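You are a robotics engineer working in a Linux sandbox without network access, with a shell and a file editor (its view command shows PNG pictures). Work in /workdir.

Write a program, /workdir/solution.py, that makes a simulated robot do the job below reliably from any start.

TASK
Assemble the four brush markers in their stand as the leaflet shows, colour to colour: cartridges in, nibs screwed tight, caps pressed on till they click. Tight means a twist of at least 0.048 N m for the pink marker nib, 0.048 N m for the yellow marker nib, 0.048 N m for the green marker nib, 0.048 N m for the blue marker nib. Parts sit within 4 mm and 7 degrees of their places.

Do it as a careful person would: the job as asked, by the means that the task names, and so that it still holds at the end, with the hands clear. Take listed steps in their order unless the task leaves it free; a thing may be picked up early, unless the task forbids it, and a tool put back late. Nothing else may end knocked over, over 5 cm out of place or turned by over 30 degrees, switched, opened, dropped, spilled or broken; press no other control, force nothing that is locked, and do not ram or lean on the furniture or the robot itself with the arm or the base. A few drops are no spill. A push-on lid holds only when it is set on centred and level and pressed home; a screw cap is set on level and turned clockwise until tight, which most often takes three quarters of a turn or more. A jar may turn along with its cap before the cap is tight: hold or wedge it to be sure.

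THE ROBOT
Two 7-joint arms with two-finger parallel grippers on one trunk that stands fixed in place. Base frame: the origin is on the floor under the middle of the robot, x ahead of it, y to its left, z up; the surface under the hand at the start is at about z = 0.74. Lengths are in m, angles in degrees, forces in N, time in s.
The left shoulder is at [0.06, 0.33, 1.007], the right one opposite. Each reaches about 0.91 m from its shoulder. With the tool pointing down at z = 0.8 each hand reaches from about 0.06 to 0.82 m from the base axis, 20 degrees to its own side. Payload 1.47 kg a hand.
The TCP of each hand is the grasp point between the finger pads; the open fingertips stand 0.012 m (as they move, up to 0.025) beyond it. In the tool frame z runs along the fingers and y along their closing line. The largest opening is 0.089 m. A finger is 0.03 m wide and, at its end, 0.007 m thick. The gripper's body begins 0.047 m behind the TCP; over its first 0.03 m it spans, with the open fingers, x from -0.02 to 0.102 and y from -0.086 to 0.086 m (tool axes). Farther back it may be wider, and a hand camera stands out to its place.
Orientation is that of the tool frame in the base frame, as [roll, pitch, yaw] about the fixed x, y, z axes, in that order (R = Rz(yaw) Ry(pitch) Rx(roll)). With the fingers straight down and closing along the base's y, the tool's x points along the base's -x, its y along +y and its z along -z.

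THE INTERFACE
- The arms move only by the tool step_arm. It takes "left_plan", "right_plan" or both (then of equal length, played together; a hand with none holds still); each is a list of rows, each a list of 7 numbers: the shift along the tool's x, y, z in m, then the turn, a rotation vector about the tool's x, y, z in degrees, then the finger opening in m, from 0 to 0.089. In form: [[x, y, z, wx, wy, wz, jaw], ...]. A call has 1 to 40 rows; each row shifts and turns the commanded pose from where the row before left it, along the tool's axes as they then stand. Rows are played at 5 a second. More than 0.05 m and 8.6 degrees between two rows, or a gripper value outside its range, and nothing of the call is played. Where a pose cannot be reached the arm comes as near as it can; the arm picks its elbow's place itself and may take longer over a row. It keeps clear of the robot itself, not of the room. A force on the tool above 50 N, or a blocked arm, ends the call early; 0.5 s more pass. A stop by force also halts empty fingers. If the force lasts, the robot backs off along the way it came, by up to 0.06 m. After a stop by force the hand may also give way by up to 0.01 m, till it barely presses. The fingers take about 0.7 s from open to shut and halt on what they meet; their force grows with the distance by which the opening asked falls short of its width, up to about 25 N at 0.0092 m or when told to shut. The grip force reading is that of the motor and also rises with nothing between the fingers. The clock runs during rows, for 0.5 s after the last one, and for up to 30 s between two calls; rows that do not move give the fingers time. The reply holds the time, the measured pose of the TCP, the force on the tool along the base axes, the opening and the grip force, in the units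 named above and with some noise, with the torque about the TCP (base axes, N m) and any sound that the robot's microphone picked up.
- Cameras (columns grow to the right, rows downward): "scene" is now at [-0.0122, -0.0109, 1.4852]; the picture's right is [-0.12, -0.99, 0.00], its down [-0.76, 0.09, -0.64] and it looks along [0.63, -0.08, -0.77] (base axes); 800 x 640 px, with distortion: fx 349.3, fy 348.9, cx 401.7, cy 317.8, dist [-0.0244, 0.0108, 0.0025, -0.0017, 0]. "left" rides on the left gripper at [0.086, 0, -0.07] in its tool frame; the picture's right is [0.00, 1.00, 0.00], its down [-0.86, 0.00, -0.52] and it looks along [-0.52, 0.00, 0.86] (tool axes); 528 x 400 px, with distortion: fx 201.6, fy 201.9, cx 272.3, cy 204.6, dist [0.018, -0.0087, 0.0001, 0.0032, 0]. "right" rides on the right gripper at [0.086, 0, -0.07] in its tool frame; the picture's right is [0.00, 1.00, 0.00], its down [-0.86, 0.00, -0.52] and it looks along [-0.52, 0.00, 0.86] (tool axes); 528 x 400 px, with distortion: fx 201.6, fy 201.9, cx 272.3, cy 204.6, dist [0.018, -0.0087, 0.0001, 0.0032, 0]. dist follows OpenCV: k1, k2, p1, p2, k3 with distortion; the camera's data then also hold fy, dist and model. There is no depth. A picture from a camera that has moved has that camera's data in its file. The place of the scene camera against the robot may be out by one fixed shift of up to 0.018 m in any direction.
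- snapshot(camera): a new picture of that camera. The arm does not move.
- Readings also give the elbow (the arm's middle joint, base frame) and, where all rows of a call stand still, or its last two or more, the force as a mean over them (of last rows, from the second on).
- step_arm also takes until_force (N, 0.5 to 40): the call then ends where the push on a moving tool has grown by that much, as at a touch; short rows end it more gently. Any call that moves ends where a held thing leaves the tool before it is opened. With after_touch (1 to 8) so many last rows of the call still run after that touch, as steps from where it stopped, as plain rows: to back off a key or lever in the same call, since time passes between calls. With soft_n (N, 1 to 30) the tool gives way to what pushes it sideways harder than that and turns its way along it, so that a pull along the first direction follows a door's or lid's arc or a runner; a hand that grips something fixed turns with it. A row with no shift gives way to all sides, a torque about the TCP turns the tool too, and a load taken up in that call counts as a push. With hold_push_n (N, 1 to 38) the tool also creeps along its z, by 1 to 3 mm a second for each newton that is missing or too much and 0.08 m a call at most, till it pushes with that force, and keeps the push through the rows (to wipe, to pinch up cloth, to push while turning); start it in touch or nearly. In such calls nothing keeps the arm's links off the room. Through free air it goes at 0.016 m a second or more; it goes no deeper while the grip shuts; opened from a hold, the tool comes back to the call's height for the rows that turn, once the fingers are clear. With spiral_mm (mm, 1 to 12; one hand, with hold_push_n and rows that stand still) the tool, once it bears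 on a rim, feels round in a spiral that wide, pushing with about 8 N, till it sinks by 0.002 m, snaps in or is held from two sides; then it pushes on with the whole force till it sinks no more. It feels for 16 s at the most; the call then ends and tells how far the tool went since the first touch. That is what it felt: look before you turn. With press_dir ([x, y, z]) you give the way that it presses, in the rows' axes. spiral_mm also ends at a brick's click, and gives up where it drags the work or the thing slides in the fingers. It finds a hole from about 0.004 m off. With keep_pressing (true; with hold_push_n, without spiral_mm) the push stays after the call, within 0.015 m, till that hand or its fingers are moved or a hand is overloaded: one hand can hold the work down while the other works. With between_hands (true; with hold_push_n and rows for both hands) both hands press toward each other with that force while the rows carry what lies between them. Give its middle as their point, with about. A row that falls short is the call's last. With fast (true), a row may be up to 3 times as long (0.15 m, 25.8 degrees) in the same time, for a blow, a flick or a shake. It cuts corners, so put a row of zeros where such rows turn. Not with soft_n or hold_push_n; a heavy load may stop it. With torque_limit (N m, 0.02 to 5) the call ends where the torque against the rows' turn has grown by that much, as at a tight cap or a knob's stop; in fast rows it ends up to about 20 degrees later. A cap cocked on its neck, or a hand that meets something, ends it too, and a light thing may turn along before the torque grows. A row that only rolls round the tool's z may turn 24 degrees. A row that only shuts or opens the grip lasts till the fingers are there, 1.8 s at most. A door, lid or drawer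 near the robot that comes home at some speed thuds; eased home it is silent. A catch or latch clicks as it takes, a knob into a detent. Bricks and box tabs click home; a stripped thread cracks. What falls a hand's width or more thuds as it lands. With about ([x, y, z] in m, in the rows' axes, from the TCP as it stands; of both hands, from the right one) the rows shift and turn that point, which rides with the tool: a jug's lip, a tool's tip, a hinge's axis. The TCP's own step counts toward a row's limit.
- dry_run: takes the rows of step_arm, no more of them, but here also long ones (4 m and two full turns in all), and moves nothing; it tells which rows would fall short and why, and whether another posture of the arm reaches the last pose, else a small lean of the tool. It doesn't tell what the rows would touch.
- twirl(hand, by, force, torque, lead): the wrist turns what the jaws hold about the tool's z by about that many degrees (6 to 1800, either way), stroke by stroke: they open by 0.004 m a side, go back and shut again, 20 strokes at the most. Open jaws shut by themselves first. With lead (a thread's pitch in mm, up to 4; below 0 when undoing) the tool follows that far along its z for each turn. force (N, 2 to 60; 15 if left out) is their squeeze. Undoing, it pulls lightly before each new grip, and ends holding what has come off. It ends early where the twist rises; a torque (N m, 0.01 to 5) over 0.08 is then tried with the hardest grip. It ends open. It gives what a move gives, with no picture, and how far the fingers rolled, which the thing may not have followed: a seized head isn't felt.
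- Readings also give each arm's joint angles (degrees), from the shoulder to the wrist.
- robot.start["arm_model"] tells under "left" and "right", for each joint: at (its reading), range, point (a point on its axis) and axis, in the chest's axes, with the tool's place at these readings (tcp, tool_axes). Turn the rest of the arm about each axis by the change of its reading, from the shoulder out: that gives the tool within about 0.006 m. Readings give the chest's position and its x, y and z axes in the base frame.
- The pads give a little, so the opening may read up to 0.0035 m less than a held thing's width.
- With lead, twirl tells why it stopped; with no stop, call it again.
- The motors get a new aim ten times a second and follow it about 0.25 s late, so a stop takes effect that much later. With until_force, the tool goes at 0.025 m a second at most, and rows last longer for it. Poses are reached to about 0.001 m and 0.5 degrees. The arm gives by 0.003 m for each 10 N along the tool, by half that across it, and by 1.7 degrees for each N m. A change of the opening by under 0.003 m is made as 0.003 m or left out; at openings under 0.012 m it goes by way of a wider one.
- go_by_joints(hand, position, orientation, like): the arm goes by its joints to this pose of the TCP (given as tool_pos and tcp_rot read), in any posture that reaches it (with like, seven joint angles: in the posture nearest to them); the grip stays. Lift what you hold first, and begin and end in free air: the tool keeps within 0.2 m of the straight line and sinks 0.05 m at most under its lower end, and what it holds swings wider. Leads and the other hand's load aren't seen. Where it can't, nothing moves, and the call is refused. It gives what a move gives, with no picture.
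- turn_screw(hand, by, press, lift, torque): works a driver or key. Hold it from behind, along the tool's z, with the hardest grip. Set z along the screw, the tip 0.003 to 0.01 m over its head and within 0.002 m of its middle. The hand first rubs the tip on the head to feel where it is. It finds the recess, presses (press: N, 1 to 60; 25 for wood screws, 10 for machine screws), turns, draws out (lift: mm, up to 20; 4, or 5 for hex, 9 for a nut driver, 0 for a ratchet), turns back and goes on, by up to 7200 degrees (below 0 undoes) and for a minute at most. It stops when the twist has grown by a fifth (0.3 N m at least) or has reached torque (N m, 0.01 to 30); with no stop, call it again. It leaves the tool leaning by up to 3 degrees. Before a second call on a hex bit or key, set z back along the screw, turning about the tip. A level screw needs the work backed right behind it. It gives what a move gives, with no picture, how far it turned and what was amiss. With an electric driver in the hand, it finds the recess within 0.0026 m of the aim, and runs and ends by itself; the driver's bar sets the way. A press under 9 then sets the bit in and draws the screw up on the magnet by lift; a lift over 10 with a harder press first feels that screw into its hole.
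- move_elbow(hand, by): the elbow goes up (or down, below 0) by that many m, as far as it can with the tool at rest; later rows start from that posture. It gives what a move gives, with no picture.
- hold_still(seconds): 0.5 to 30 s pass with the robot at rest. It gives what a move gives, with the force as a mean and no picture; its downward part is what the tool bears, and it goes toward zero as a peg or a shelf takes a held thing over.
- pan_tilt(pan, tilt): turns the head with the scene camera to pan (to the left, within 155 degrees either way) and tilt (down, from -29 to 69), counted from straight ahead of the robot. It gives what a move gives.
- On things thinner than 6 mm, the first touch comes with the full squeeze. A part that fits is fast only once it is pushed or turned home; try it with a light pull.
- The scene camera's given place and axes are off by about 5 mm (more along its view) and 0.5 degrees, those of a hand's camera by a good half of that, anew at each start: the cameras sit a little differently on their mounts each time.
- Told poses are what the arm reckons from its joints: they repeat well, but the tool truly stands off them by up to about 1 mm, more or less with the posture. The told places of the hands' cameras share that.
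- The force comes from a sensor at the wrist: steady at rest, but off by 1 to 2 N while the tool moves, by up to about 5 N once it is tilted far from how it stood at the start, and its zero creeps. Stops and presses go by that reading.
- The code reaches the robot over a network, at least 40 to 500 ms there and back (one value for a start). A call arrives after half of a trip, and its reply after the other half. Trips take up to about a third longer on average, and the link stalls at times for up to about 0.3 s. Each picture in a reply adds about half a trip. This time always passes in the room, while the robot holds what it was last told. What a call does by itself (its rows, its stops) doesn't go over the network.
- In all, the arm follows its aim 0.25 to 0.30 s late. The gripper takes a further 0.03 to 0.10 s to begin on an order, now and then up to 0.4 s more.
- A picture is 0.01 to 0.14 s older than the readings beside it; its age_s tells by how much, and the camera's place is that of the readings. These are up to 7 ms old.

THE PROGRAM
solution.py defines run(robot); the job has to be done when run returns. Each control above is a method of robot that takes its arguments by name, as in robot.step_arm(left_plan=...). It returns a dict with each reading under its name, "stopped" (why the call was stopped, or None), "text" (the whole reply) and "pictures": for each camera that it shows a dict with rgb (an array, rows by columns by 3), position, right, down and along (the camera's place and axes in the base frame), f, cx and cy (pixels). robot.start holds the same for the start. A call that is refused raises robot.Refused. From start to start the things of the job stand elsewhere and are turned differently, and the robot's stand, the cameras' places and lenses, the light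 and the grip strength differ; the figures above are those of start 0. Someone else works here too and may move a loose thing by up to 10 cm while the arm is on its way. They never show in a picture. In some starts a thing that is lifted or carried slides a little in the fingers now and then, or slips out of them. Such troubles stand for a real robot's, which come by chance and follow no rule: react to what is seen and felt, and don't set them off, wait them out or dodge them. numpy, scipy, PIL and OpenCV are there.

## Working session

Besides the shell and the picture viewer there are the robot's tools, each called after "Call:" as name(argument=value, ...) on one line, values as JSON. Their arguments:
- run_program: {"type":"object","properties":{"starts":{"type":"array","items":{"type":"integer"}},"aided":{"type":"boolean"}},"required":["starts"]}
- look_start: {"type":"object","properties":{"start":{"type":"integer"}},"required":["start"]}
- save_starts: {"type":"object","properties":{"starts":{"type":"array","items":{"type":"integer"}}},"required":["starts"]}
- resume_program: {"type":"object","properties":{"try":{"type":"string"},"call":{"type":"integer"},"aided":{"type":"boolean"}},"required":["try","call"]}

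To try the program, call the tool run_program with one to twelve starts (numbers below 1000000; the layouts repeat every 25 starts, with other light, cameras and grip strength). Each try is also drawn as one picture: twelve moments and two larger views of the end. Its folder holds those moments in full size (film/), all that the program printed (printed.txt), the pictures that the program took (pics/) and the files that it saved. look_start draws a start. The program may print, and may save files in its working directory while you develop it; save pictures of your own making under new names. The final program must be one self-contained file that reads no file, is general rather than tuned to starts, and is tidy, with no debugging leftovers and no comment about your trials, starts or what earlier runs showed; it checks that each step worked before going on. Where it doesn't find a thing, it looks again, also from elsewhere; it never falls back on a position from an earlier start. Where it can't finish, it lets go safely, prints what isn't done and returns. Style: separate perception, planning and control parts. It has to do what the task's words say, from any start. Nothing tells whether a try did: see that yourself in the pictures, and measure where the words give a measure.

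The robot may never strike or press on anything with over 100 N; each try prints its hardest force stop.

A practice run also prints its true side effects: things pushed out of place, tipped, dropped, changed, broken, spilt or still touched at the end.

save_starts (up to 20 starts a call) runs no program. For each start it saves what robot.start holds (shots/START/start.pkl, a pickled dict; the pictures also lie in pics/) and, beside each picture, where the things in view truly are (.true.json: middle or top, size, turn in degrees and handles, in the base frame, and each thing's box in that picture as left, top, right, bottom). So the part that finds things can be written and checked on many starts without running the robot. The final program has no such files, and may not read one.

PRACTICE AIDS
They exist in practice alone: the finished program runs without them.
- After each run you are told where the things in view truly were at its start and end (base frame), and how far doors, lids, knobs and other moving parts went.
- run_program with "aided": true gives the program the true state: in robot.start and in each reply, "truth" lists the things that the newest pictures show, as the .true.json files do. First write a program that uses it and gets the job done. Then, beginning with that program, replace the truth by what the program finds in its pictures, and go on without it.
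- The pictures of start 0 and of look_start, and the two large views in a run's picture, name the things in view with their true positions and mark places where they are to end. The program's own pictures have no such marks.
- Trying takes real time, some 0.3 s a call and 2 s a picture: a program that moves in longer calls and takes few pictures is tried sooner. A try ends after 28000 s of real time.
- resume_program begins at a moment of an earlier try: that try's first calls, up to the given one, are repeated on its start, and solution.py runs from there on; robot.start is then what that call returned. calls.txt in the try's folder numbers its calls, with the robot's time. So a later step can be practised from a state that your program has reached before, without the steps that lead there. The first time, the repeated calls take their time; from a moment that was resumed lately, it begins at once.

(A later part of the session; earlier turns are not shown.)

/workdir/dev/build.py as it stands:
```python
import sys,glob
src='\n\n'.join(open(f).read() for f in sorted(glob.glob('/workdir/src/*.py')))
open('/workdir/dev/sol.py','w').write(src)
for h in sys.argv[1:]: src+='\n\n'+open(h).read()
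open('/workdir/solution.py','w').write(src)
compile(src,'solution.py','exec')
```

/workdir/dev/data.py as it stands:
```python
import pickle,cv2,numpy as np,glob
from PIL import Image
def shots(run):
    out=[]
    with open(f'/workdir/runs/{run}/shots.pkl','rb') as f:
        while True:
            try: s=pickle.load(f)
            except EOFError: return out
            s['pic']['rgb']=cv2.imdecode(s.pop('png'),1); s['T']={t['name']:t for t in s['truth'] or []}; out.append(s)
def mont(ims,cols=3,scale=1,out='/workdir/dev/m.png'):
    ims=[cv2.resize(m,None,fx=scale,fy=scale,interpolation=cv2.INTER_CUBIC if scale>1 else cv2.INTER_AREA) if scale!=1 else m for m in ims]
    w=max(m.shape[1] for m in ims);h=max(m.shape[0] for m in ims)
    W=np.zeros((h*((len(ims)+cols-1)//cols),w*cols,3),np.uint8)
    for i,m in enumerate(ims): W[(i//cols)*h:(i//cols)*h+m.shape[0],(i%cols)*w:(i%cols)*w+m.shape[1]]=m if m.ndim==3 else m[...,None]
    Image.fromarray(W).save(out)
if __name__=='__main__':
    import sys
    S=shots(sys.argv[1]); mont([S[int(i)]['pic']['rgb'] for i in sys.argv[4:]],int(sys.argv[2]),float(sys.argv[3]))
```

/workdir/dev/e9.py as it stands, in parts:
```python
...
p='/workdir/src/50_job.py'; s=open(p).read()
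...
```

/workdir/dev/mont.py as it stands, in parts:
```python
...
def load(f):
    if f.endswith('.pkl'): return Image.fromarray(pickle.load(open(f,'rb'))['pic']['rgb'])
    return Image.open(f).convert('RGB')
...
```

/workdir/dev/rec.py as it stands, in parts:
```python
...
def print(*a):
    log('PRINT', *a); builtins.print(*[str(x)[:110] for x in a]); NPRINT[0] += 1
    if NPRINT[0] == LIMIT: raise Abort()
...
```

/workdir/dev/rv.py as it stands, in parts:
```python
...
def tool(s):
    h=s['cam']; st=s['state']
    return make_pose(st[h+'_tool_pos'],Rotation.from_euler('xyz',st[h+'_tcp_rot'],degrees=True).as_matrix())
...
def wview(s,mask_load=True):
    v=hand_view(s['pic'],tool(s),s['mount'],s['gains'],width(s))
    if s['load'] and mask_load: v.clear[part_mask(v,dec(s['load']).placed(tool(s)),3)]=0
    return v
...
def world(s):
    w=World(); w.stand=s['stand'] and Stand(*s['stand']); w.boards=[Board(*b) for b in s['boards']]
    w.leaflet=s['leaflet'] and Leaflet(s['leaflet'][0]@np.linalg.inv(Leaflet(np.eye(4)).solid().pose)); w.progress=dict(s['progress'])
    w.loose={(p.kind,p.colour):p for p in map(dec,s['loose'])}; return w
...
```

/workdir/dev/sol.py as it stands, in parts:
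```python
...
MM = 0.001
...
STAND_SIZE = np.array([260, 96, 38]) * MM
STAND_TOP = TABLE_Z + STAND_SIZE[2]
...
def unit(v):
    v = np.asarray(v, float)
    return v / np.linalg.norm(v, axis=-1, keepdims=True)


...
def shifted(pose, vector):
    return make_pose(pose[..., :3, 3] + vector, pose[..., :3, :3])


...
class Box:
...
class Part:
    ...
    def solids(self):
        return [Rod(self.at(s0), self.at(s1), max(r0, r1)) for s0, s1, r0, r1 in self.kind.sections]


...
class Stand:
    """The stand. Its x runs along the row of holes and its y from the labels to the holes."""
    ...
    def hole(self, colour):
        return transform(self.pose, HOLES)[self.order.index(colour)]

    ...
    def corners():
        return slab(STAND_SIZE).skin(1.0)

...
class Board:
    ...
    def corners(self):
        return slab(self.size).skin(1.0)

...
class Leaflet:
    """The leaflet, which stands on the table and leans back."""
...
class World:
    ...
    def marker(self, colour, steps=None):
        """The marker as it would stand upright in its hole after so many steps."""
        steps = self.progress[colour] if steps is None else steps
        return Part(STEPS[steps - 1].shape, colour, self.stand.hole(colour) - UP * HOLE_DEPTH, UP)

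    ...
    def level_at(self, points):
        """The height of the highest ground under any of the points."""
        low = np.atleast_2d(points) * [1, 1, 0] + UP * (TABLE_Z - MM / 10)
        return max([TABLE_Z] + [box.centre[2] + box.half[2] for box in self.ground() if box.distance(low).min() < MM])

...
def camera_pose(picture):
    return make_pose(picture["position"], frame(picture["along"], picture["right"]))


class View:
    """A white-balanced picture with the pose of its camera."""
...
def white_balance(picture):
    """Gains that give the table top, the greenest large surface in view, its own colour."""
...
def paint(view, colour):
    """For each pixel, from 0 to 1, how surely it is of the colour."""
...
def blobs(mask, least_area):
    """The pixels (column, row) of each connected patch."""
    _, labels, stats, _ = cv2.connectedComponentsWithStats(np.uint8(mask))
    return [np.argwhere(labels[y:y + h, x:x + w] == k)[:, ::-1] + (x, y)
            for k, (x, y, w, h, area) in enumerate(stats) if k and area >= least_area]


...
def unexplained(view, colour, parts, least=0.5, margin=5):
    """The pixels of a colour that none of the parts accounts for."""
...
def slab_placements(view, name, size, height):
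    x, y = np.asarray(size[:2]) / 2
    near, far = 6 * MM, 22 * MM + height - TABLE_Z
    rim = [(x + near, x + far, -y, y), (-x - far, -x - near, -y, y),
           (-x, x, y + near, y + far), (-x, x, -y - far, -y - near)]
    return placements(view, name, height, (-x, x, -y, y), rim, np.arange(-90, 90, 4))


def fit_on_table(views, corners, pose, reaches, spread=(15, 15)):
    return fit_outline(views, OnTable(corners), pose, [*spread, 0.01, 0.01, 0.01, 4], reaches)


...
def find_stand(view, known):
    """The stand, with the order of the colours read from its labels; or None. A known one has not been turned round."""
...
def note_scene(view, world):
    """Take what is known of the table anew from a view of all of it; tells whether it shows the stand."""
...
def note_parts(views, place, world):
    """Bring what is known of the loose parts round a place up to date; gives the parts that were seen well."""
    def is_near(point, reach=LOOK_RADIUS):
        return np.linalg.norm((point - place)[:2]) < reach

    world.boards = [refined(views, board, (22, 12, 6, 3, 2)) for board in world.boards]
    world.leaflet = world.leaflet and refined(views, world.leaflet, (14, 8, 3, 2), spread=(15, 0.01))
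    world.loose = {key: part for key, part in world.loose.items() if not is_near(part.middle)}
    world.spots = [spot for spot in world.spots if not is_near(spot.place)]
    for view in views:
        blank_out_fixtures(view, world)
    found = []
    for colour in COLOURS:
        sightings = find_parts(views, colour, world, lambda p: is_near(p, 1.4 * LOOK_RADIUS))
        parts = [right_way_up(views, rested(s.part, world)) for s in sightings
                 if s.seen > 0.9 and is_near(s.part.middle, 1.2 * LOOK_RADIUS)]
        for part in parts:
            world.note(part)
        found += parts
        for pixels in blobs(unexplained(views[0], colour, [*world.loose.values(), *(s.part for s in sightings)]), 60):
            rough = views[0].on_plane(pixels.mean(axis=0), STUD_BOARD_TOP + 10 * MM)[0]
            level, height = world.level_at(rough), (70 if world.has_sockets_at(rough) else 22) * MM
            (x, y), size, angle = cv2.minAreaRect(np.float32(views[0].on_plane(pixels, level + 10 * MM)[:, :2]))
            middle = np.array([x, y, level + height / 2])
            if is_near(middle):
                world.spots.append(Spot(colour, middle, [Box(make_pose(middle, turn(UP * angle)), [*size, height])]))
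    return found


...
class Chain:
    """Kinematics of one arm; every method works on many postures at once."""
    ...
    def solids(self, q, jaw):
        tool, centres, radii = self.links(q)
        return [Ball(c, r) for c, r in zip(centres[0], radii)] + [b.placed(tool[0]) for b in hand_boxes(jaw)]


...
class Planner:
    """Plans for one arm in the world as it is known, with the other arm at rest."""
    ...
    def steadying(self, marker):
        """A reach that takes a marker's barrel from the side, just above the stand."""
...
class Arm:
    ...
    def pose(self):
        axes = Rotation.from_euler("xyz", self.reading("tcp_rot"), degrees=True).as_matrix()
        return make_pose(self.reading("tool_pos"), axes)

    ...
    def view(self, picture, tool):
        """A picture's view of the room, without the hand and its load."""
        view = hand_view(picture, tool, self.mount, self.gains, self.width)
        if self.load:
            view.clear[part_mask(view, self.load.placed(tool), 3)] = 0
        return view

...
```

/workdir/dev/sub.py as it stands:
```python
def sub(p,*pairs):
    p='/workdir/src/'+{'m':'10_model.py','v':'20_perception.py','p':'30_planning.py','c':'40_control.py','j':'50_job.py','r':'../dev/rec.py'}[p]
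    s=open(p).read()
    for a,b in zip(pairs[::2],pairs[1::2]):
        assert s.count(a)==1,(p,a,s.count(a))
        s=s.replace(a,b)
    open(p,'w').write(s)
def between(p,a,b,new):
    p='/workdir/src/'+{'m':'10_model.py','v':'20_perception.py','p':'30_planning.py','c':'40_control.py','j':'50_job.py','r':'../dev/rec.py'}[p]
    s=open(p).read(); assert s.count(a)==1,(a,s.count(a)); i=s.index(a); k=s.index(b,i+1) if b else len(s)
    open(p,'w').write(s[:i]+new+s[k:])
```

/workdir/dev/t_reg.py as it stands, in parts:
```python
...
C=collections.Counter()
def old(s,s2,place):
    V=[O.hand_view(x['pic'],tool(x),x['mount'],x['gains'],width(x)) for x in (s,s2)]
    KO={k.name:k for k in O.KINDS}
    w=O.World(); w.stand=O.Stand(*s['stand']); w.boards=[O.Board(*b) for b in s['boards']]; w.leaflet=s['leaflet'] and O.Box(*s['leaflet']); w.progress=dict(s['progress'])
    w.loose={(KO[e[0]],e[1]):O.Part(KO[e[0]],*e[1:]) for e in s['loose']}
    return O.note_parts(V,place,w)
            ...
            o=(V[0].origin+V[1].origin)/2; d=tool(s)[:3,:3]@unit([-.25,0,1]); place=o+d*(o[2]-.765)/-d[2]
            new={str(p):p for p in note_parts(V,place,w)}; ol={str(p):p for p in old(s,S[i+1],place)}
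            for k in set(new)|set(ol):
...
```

View /workdir/dev/m.png

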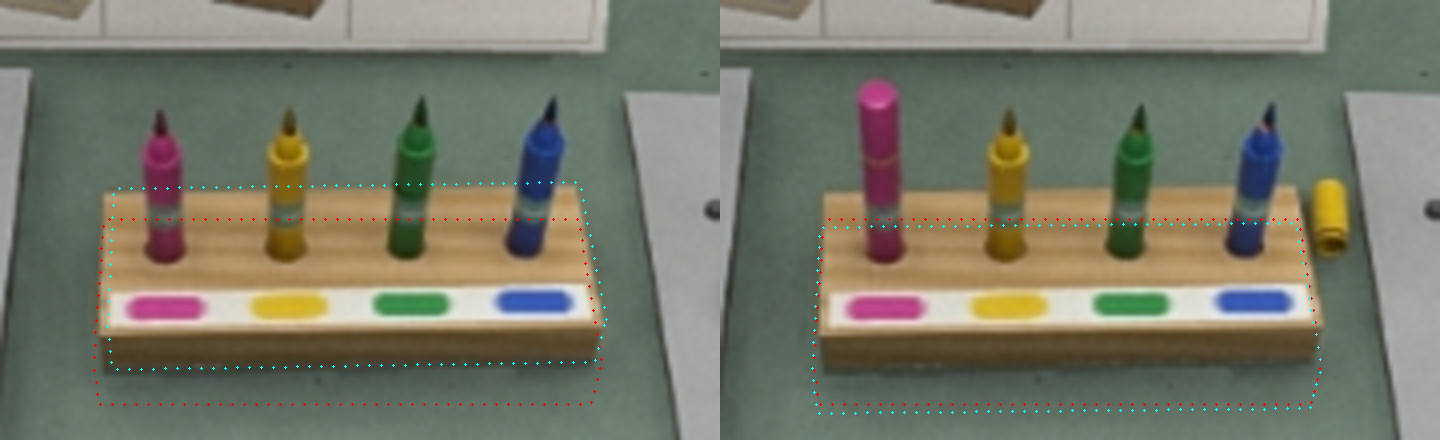

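```bash
cd /workdir/dev; cat > t_stand.py <<'EOF'
from rv import *
import sys
out={k:[] for k in 'abc'}
for run in sys.argv[1:]:
    S=shots(run)
    for i,s in enumerate(S):
        if s['cam']!='scene': continue
        v=View(s['pic'],camera_pose(s['pic']),white_balance(s['pic']))
        r=next(slab_placements(v,'wood',STAND_SIZE,STAND_TOP))
        a=fit_on_table([v],Stand.corners(),r,(6,4,2,2)); b=fit_on_table([v],Stand.corners(),r,(14,8,4,2,2))
        away=unit((r[:3,3]-v.origin)*[1,1,0])
        c=max((fit_on_table([v],Stand.corners(),shifted(r,away*k),(6,4,2,2)) for k in (0,.02)),key=lambda f:f.support)
        for k,f in zip('abc',(a,b,c)): out[k].append((f.support,np.linalg.norm((f.pose-c.pose)[:3,3])*1000,(f.pose-r)[:3,3]@away*1000))
for k,o in out.items():
    o=np.array(o); print(k,len(o),'support min',np.sort(o[:,0])[:5],'diff max',np.sort(o[:,1])[-4:],'moved',np.percentile(o[:,2],[0,10,50,90,100]))
EOF
R=($(cd ../runs; ls -d 032_* 025_*)); (timeout 570 python3 t_stand.py ${R[@]:0:16} > /tmp/b1.txt 2>&1 & timeout 570 python3 t_stand.py ${R[@]:16:8} > /tmp/b2.txt 2>&1; wait); cat /tmp/b1.txt /tmp/b2.txt
```

```text
a 57 support min [0.09 0.1  0.1  0.11 0.11] diff max [30.61 34.65 37.82 37.92] moved [-13.69   6.68  19.99  26.99  27.16]
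b 57 support min [0.69 0.69 0.69 0.69 0.69] diff max [9.03 9.06 9.18 9.24] moved [ 8.98 12.15 20.94 26.98 27.16]
c 57 support min [0.69 0.69 0.7  0.7  0.7 ] diff max [0. 0. 0. 0.] moved [ 8.64 12.28 20.66 27.   27.16]
a 56 support min [0.68 0.69 0.7  0.7  0.7 ] diff max [2.42 3.03 5.89 8.47] moved [ 2.63  9.2  20.83 26.25 26.49]
b 56 support min [0.68 0.68 0.68 0.69 0.69] diff max [7.62 8.7  8.74 8.84] moved [ 2.51  8.41 21.23 26.24 26.49]
c 56 support min [0.69 0.7  0.7  0.7  0.7 ] diff max [0. 0. 0. 0.] moved [ 2.66  9.2  20.83 26.25 26.49]
```

```bash
cd /workdir/dev; python3 - <<'EOF'
from sub import sub
sub('v','''        fitted = fit_on_table([view], Stand.corners(), rough, (6, 4, 2, 2)).pose
''','''        away = unit((rough[:3, 3] - view.origin) * [1, 1, 0])   # its front passes for a part of its top
        fits = [fit_on_table([view], Stand.corners(), shifted(rough, away * k * MM), (6, 4, 2, 2)) for k in (0, 15, 30)]
        fitted = max(fits, key=lambda fit: fit.support).pose
''')
EOF
python3 build.py; awk 'length>120' sol.py; cat > t_stand.py <<'EOF'
from rv import *
import sys,pickle,glob
if sys.argv[1]=='shots':
    import json,os
    E=[]
    for d in sorted(glob.glob('/workdir/shots/*/start.pkl')):
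        st=pickle.load(open(d,'rb')); p=st['pictures']['scene']; v=View(p,camera_pose(p),white_balance(p)); s=find_stand(v,None)
        E.append((d.split('/')[-2], s and s.order))
    print(len(E),[e for e in E if e[1] is None], collections.Counter(e[1] for e in E))
else:
  for run in sys.argv[1:]:
    S=shots(run); o=[]
    for i,s in enumerate(S):
        if s['cam']!='scene': continue
        v=View(s['pic'],camera_pose(s['pic']),white_balance(s['pic'])); w=world(s); f=find_stand(v,w.stand)
        o.append(f and (f.pose[:2,3]*1000).round().astype(int).tolist())
    print(run[-3:],o)
EOF
(timeout 570 python3 t_stand.py shots > /tmp/b1.txt 2>&1 & timeout 570 python3 t_stand.py 032_start321 032_start313 032_start334 032_start301 > /tmp/b2.txt 2>&1; wait); cat /tmp/b1.txt /tmp/b2.txt;  grep -n -B8 "no way to hold" ../runs/032_start32[14]/log.txt | cut -c1-200
```

```text
25 [] Counter({('pink', 'yellow', 'green', 'blue'): 25})
321 [[569, -57], [569, -57], [569, -57], [569, -57], [569, -57], [569, -50], [571, -53], [564, -47], [569, -50], [571, -53], [564, -47], [569, -50], [571, -53]]
313 [[569, 35], [569, 26], [569, 25], [569, 25], [569, 35], [568, 34], [569, 26], [568, 34], [569, 26]]
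334 [[541, 45], [541, 45], [541, 45], [541, 45], [541, 36], [541, 36], [541, 36], [541, 36], [541, 36], [541, 36], [541, 36]]
301 [[711, -11], [711, -11], [711, -11], [711, -11], [711, -11], [711, -11], [711, -11], [711, -11], [711, -11], [711, -11]]
../runs/032_start321/log.txt-1143-  #937 1382.9 st r n1 [551.  -24.1 862.9] q [ 28  27   5  99  -3  55 -80] F [0.1, 0.2, -0.3] T [-0.02, 0.0, -0.02] w 0.0284   
../runs/032_start321/log.txt-1144-  #938 1384.4 st r n4 [550.6 -24.9 937.3] q [ 27  22   6  93  -3  65 -80] F [-0.2, -0.2, -0.4] T [0.04, -0.04, -0.02] w 0.0284   
../runs/032_start321/log.txt-1145-  #939 1385.5 st l n1 [533.4 -27.6 798.6] q [  39   46   21  115 -118   89  155] F [-0.2, -0.3, 0.4] T [0.02, 0.15, 0.04] w 0.0284   
../runs/032_start321/log.txt-1146-  #940 1387.3 go r n0 [ 515.5 -348.5 1030.2] q [ 11  -9 -10 118  -7  66 -43] F [0.2, 0.1, -0.2] T [-0.01, 0.01, -0.01] w 0.0284 dq 5  
../runs/032_start321/log.txt-1147-  #941 1389.7 go r n0 [ 330.7 -519.9 1030.2] q [-15 -39 -17 142 -10  67  -6] F [0.0, 0.0, -0.3] T [0.02, -0.01, -0.01] w 0.0284 dq 0  
../runs/032_start321/log.txt-1148-  #942 1391.6 st l n6 [532.4 -27.3 922.3] q [  35   27   25  122 -112   82  145] F [-0.3, -0.2, 0.2] T [0.02, 0.12, 0.02] w 0.0284   
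../runs/032_start321/log.txt-1149-> tighten  green
../runs/032_start321/log.txt-1150-= steadying None 0.0s
../runs/032_start321/log.txt:1151:PRINT Setback at 'nib screwed tight', green: there is no way to hold the green marker.
--
../runs/032_start324/log.txt-1134-  #924 1502.7 st r n1 [611.9 -79.7 863.1] q [ 14  32  14  91  -9  58 -83] F [0.6, 0.6, 0.2] T [-0.07, 0.11, 0.0] w 0.0284   
../runs/032_start324/log.txt-1135-  #925 1504.4 st r n4 [611.5 -80.2 937.2] q [ 13  28  14  85  -8  68 -84] F [0.8, 0.3, -0.2] T [-0.02, 0.13, 0.01] w 0.0284   
../runs/032_start324/log.txt-1136-  #926 1505.7 st l n1 [594.8 -79.9 798.2] q [  34   52   21  105 -132   80  150] F [0.1, -0.3, -0.3] T [0.0, -0.05, 0.01] w 0.0284   
../runs/032_start324/log.txt-1137-  #927 1507.6 go r n0 [ 530.  -376.  1026.5] q [ -4  -5  -1 113  -2  67 -52] F [0.6, 0.5, 0.0] T [-0.05, 0.11, -0.01] w 0.0284 dq 10  
../runs/032_start324/log.txt-1138-  #928 1509.4 go r n0 [ 329.  -520.1 1030.2] q [-39 -38   1 142   4  66 -19] F [0.7, 0.3, 0.3] T [-0.04, 0.14, -0.03] w 0.0284 dq 2  
../runs/032_start324/log.txt-1139-  #929 1511.5 st l n6 [594.  -79.8 923.2] q [  30   34   25  111 -126   72  142] F [0.1, -0.1, -0.5] T [0.0, -0.09, 0.01] w 0.0284   
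../runs/032_start324/log.txt-1140-> tighten  green
../runs/032_start324/log.txt-1141-= steadying None 0.0s
../runs/032_start324/log.txt:1142:PRINT Setback at 'nib screwed tight', green: there is no way to hold the green marker.
```

```bash
cd /workdir/dev; python3 - <<'EOF'
from rv import *
import pickle
for run in ('032_start321','032_start324'):
    S=shots(run); start=pickle.load(open(f'/workdir/runs/{run}/start.pkl','rb'))
    k=[i for i,s in enumerate(S) if s['tag']=='survey' and s['progress']['yellow']==4 and s['progress']['green']==3][0]
    s=S[k]; w=world(s)
    pl=Planner(Chain(start,'left'),np.array(S[k-1]['state']['left_joint angles']),w,[])
    print(run,k,'without spots',pl.steadying(w.marker('green')) is not None,[ (str(p),(p.middle*1000).round()) for p in w.loose.values()], w.stand.hole('green'))
    j=max(i for i in range(k) if S[i]['cam']=='scene'); s0=S[j]; w0=world(S[j+1])
    v=View(s0['pic'],camera_pose(s0['pic']),white_balance(s0['pic'])); st=find_stand(v,w0.stand)
    v=View(s0['pic'],shifted(camera_pose(s0['pic']),(w0.stand.pose-st.pose)[:3,3]*[1,1,0]),white_balance(s0['pic']))
    w0.progress=s0['progress']; note_scene(v,w0); print(j,s0['progress'],[(p.colour,(p.place*1000).round(),len(p.solids)) for p in w0.spots if abs(p.place[1]+.06)<.2])
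    print([ (i,S[i]['tag']) for i in range(j,k) if S[i]['tag'] in('look_round','look_for')])
EOF
```

```text
032_start321 102 without spots True [('yellow cap', array([ 545., -283.,  759.])), ('pink cap', array([ 548., -358.,  759.]))] [ 0.55 -0.09  0.78]
67 {'pink': 2, 'yellow': 2, 'green': 2, 'blue': 2} [('pink', array([ 664., -131.,  753.]), 1), ('yellow', array([540., -84., 791.]), 0)]
[(70, 'look_for'), (71, 'look_for'), (72, 'look_for'), (73, 'look_for'), (77, 'look_for'), (78, 'look_for'), (79, 'look_for'), (80, 'look_for'), (84, 'look_for'), (85, 'look_for'), (89, 'look_for'), (90, 'look_for')]
032_start324 107 without spots True [('pink cap', array([ 672., -410.,  759.])), ('yellow cap', array([ 578., -433.,  759.])), ('blue cap', array([ 658., -502.,  759.]))] [ 0.61 -0.14  0.78]
72 {'pink': 2, 'yellow': 2, 'green': 2, 'blue': 2} [('pink', array([486.,  31., 752.]), 1), ('yellow', array([ 602., -146.,  790.]), 0)]
[(75, 'look_for'), (76, 'look_for'), (77, 'look_for'), (78, 'look_for'), (79, 'look_for'), (80, 'look_for'), (84, 'look_for'), (85, 'look_for'), (89, 'look_for'), (90, 'look_for'), (94, 'look_for'), (95, 'look_for')]
```

```bash
cd /workdir/dev; python3 - <<'EOF'
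from rv import *
ims=[]
for run,ks in (('032_start321',(70,72,77,79)),('032_start324',(75,77,79,84))):
    S=shots(run)
    for i in ks:
        s=S[i]; V=[wview(s),wview(S[i+1])]; w=world(s)
        o=(V[0].origin+V[1].origin)/2; d=tool(s)[:3,:3]@unit([-.25,0,1]); place=o+d*(o[2]-.78)/-d[2]
        note_parts(V,place,w)
        print(run,i,(place*1000).round(),[(p.colour,(p.place*1000).round(),(p.solids[0].half*2000).round()) for p in w.spots])
        if w.spots and len(ims)<2 and any(w.level_at(p.place)>.77 for p in w.spots):
            ims.append(np.hstack([np.clip(V[0].rgb,0,255).astype(np.uint8),np.repeat(np.uint8(paint(V[0],'yellow')*255)[...,None],3,2)]))
from PIL import Image
if ims: Image.fromarray(np.vstack(ims)).save('m.png')
EOF
```

```text
032_start321 70 [ 537. -359.  780.] []
032_start321 72 [ 667. -132.  780.] []
032_start321 77 [560. -98. 780.] [('yellow', array([550., -86., 789.]), array([19., 25., 22.]))]
032_start321 79 [ 421. -434.  780.] []
032_start324 75 [ 625. -169.  780.] [('yellow', array([ 612., -136.,  789.]), array([22., 18., 22.]))]
032_start324 77 [ 573. -443.  780.] []
032_start324 79 [ 504. -534.  780.] []
032_start324 84 [ 612. -391.  780.] []
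```

View /workdir/dev/m.png

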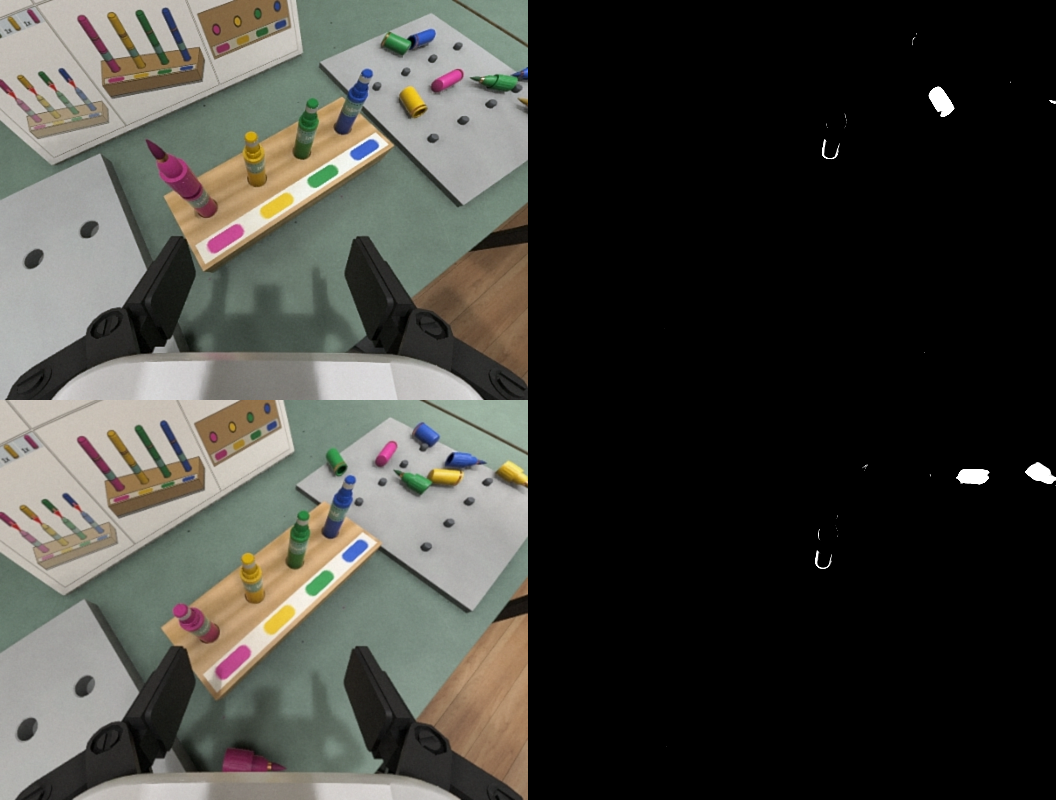

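```bash
cd /workdir/dev; python3 - <<'EOF'
from sub import sub
sub('v','''        for pixels in blobs(unexplained(views[0], colour, [*world.loose.values(), *(s.part for s in sightings)]), 60):
''','''        patches = unexplained(views[0], colour, [*world.loose.values(), *(s.part for s in sightings)])
        for pixels in blobs(cv2.morphologyEx(np.uint8(patches), cv2.MORPH_OPEN, np.ones((3, 3))), 50):
''')
s=open('t_reg.py').read()
s=s.replace("w.leaflet=s['leaflet'] and O.Box(*s['leaflet'])","w.leaflet=s['leaflet'] and O.Leaflet(world(s).leaflet.pose)")
s=s.replace("ol={str(p):p for p in old(s,S[i+1],place)}","ol={str(p):p for p in old(s,S[i+1],place)}; C['spots on stand']+=sum(w.level_at(p.place)>.77 for p in w.spots)")
open('t_reg.py','w').write(s)
EOF
python3 build.py; awk 'length>120' sol.py; (timeout 575 python3 t_reg.py look_for 032_start321 032_start334 032_start301 032_start322 > /tmp/b1.txt 2>&1 & timeout 575 python3 t_reg.py look_for 032_start324 032_start313 032_start332 032_start335 032_start320 > /tmp/b2.txt 2>&1; wait); cat /tmp/b1.txt /tmp/b2.txt
```

```text
032_start334 17 yellow barrel old,new [np.float64(4.6), np.float64(1.3)]
032_start334 33 yellow barrel old,new [np.float64(4.5), np.float64(1.2)]
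032_start334 39 yellow barrel old,new [np.float64(4.5), np.float64(1.4)]
032_start334 45 yellow barrel old,new [np.float64(4.5), np.float64(1.7)]
032_start334 51 yellow barrel old,new [np.float64(4.7), np.float64(1.9)]
032_start334 80 pink nib old,new [np.float64(3.2), np.float64(0.2)]
Counter({'n': 176, 'diff': 6, 'spots on stand': np.int64(0)})
032_start335 38 yellow cartridge old,new [np.float64(4.3), np.float64(2.8)]
Counter({'n': 207, 'spots on stand': np.int64(4), 'diff': 1})
```

```bash
cd /workdir/dev; cat mkresume.py; cp -r ../src src_033
```

```text
"""python3 mkresume.py RUN 'text in log' [n]: hook that restores the job's state at the first scene picture after that log line."""
from rv import *
import sys,re,base64
run,text=sys.argv[1:3]
L=open(f'../runs/{run}/log.txt').read().split('\n')
i=next(k for k,l in enumerate(L) if text in l); j=next(k for k in range(i,len(L)) if 'scene survey' in L[k])
shot=int(L[j].split()[1]); call=int(next(re.match(r'  #(\d+)',L[k]) for k in range(j,0,-1) if L[k].startswith('  #')).group(1))
S=shots(run); s=S[shot]; st=pickle.load(open(f'../runs/{run}/start.pkl','rb'))
cams={h:next((x['mount'],x['gains']) for x in S[6:] if x['cam']==h) for h in HANDS}
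sc=S[0]; seen=find_stand(View(sc['pic'],camera_pose(sc['pic']),white_balance(sc['pic'])),None)
data=dict(start={k:st[k] for k in('arm_model','chest position','chest axes')},cams=cams,stand=s['stand'],boards=s['boards'],leaflet=s['leaflet'],progress=s['progress'],shift=(S[6]['stand'][0]-seen.pose)[:3,3]*[1,1,0])
open('resume.py','w').write(f'''import base64
DATA = pickle.loads(base64.b64decode({base64.b64encode(pickle.dumps(data))!r}))
LIMIT = 6
_ci = Chain.__init__
Chain.__init__ = lambda self, start, hand: _ci(self, DATA['start'], hand)
_init3 = Job.__init__
def _job3(self, robot):
    _init3(self, robot); w = self.world
    w.stand = Stand(*DATA['stand']); w.boards = [Board(*b) for b in DATA['boards']]; w.leaflet = Leaflet(DATA['leaflet'][0] @ np.linalg.inv(Leaflet(np.eye(4)).solid().pose)); w.progress = DATA['progress']
    self.scene_shift = DATA['shift']; pickle.dump(DATA['start'], open('start.pkl', 'wb'))
    for a in self.arms: a.mount, a.gains = DATA['cams'][a.hand]; a.parked = True
Job.__init__ = _job3
_sv = Job.survey; FIRST = [1]
def _survey(self):
    _sv(self)
    if FIRST: FIRST.pop(); self.inspect()
Job.survey = _survey
_wk = Job.work; DONE = []
def _work3(self, step, colour):
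    _wk(self, step, colour); DONE.append(1); builtins.print('done', step.name, colour)
    if len(DONE) >= {sys.argv[3] if len(sys.argv)>3 else 1}: raise Abort()
Job.work = _work3
''')
print('call',call,'shot',shot,s['progress'])
```

```bash
cd /workdir/dev; python3 mkresume.py 032_start334 'INJECT barrel in the stand yellow drop' 1; python3 build.py rec.py resume.py
```

```text
call 98 shot 13 {'pink': 1, 'yellow': 0, 'green': 0, 'blue': 0}
```

Call:
resume_program(try="032_start334", call=97, aided=true)

```text
start 334: the program ran to its end; ended at 231 s after 60 calls; force stops 0; side effects: none; picture: runs/033_start334/film.png
truly, at the start (base frame, m): marker stand middle [0.518, 0.045, 0.759], turned -90.0 degrees; pink marker barrel middle [0.558, 0.385, 0.785], turned -90.0 degrees; pink ink cartridge middle [0.443, 0.325, 0.775], turned -90.0 degrees; yellow marker barrel middle [0.558, 0.265, 0.785], turned -90.0 degrees; yellow ink cartridge middle [0.443, 0.385, 0.775], turned -90.0 degrees; green marker barrel middle [0.558, 0.445, 0.785], turned -90.0 degrees; green ink cartridge middle [0.443, 0.265, 0.775], turned -90.0 degrees; blue marker barrel middle [0.558, 0.325, 0.785], turned -90.0 degrees; blue ink cartridge middle [0.443, 0.445, 0.775], turned -90.0 degrees; pink marker nib middle [0.635, -0.215, 0.759], turned 80.0 degrees; pink marker cap middle [0.531, -0.348, 0.759], turned -168.0 degrees; yellow marker nib middle [0.46, -0.39, 0.759], turned -140.0 degrees; yellow marker cap middle [0.626, -0.273, 0.759], turned -155.0 degrees; green marker nib middle [0.523, -0.386, 0.759], turned 172.0 degrees; green marker cap middle [0.566, -0.307, 0.759], turned 167.0 degrees; blue marker nib middle [0.552, -0.207, 0.759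], turned 42.0 degrees
truly, at the end (base frame, m): marker stand middle [0.518, 0.045, 0.759], turned -90.0 degrees; pink marker barrel middle [0.526, 0.141, 0.793], turned -120.0 degrees; pink ink cartridge middle [0.443, 0.325, 0.775], turned -90.0 degrees; yellow marker barrel middle [0.526, 0.077, 0.793], turned -162.0 degrees; yellow ink cartridge middle [0.443, 0.385, 0.775], turned -90.0 degrees; green marker barrel middle [0.558, 0.445, 0.785], turned -90.0 degrees; green ink cartridge middle [0.443, 0.265, 0.775], turned -90.0 degrees; blue marker barrel middle [0.558, 0.325, 0.785], turned -90.0 degrees; blue ink cartridge middle [0.443, 0.445, 0.775], turned -90.0 degrees; pink marker nib middle [0.635, -0.215, 0.759], turned 80.0 degrees; pink marker cap middle [0.531, -0.348, 0.759], turned -168.0 degrees; yellow marker nib middle [0.46, -0.39, 0.759], turned -140.0 degrees; yellow marker cap middle [0.626, -0.273, 0.759], turned -155.0 degrees; green marker nib middle [0.523, -0.386, 0.759], turned 172.0 degrees; green marker cap middle [0.566, -0.307, 0.759], turned 167.0 degrees; blue marker nib middle [0.552, -0.207, 0.759], turned 42.0 degrees
Setback at 'barrel in the stand', yellow: go_by_joints was refused: it found no way there; nothing moved.
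done barrel in the stand yellow
Not done: pink: cartridge in; pink: nib set on; pink: nib screwed tight; pink: cap set on; pink: cap pressed h
```

```bash
cd /workdir; grep -n -B7 "PRINT Setback" runs/033_start334/log.txt | cut -c1-200; grep -c "REFUSED" runs/032_*/log.txt runs/025_*/log.txt | tr '\n' ' '
```

```text
6-  #3  146.6 go l n0 [ 406.6  421.8 1093.7] q [-20 -43  13 141 -13  58  24] F [-0.4, 0.3, -0.2] T [-0.04, -0.05, -0.04] w 0.0101 dq 0  
7-  #4  148.1 go l n0 [ 450.3  275.1 1097.4] q [-26 -47  43 141 -16  50  55] F [-0.7, -0.2, -0.3] T [0.01, -0.07, -0.04] w 0.0101 dq 1  
8-  #5  149.8 go l n0 [ 446.2  125.3 1014.4] q [-32 -51  74 140 -18  42  84] F [-0.3, 0.2, -0.2] T [-0.04, -0.01, -0.04] w 0.0101 dq 0  
9-   REFUSED go_by_joints go_by_joints was refused: it found no way there; nothing moved
10-  #7  151.2 go l n0 [423.4  66.9 940.9] q [-35 -54  89 140 -18  38  98] F [-0.5, 0.4, -0.5] T [-0.02, -0.06, -0.09] w 0.0101 dq 2  
11-   REFUSED go_by_joints go_by_joints was refused: it found no way there; nothing moved
12-   REFUSED go_by_joints go_by_joints was refused: it found no way there; nothing moved
13:PRINT Setback at 'barrel in the stand', yellow: go_by_joints was refused: it found no way there; nothing moved.
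runs/032_start301/log.txt:0 runs/032_start313/log.txt:0 runs/032_start320/log.txt:1 runs/032_start321/log.txt:0 runs/032_start322/log.txt:4 runs/032_start323/log.txt:0 runs/032_start324/log.txt:1 runs/032_start327/log.txt:0 runs/032_start329/log.txt:0 runs/032_start332/log.txt:3 runs/032_start334/log.txt:5 runs/032_start335/log.txt:0 runs/025_start200/log.txt:0 runs/025_start201/log.txt:0 runs/025_start202/log.txt:0 runs/025_start203/log.txt:0 runs/025_start204/log.txt:0 runs/025_start207/log.txt:1 runs/025_start208/log.txt:0 runs/025_start209/log.txt:0 runs/025_start210/log.txt:0 runs/025_start212/log.txt:0 runs/025_start214/log.txt:0 runs/025_start216/log.txt:0 
```

```bash
cd /workdir; python3 dev/build.py; cmp solution.py dev/sol.py && echo clean; grep -n "truth\|open(\|pickle\|TODO\|debug" solution.py; python3 -m pyflakes solution.py 2>&1 | head; wc -l solution.py; md5sum solution.py
```

```text
clean
python3.13: No module named pyflakes
2402 solution.py
808dbb91044daebf8545d1325c64923b  solution.py
```

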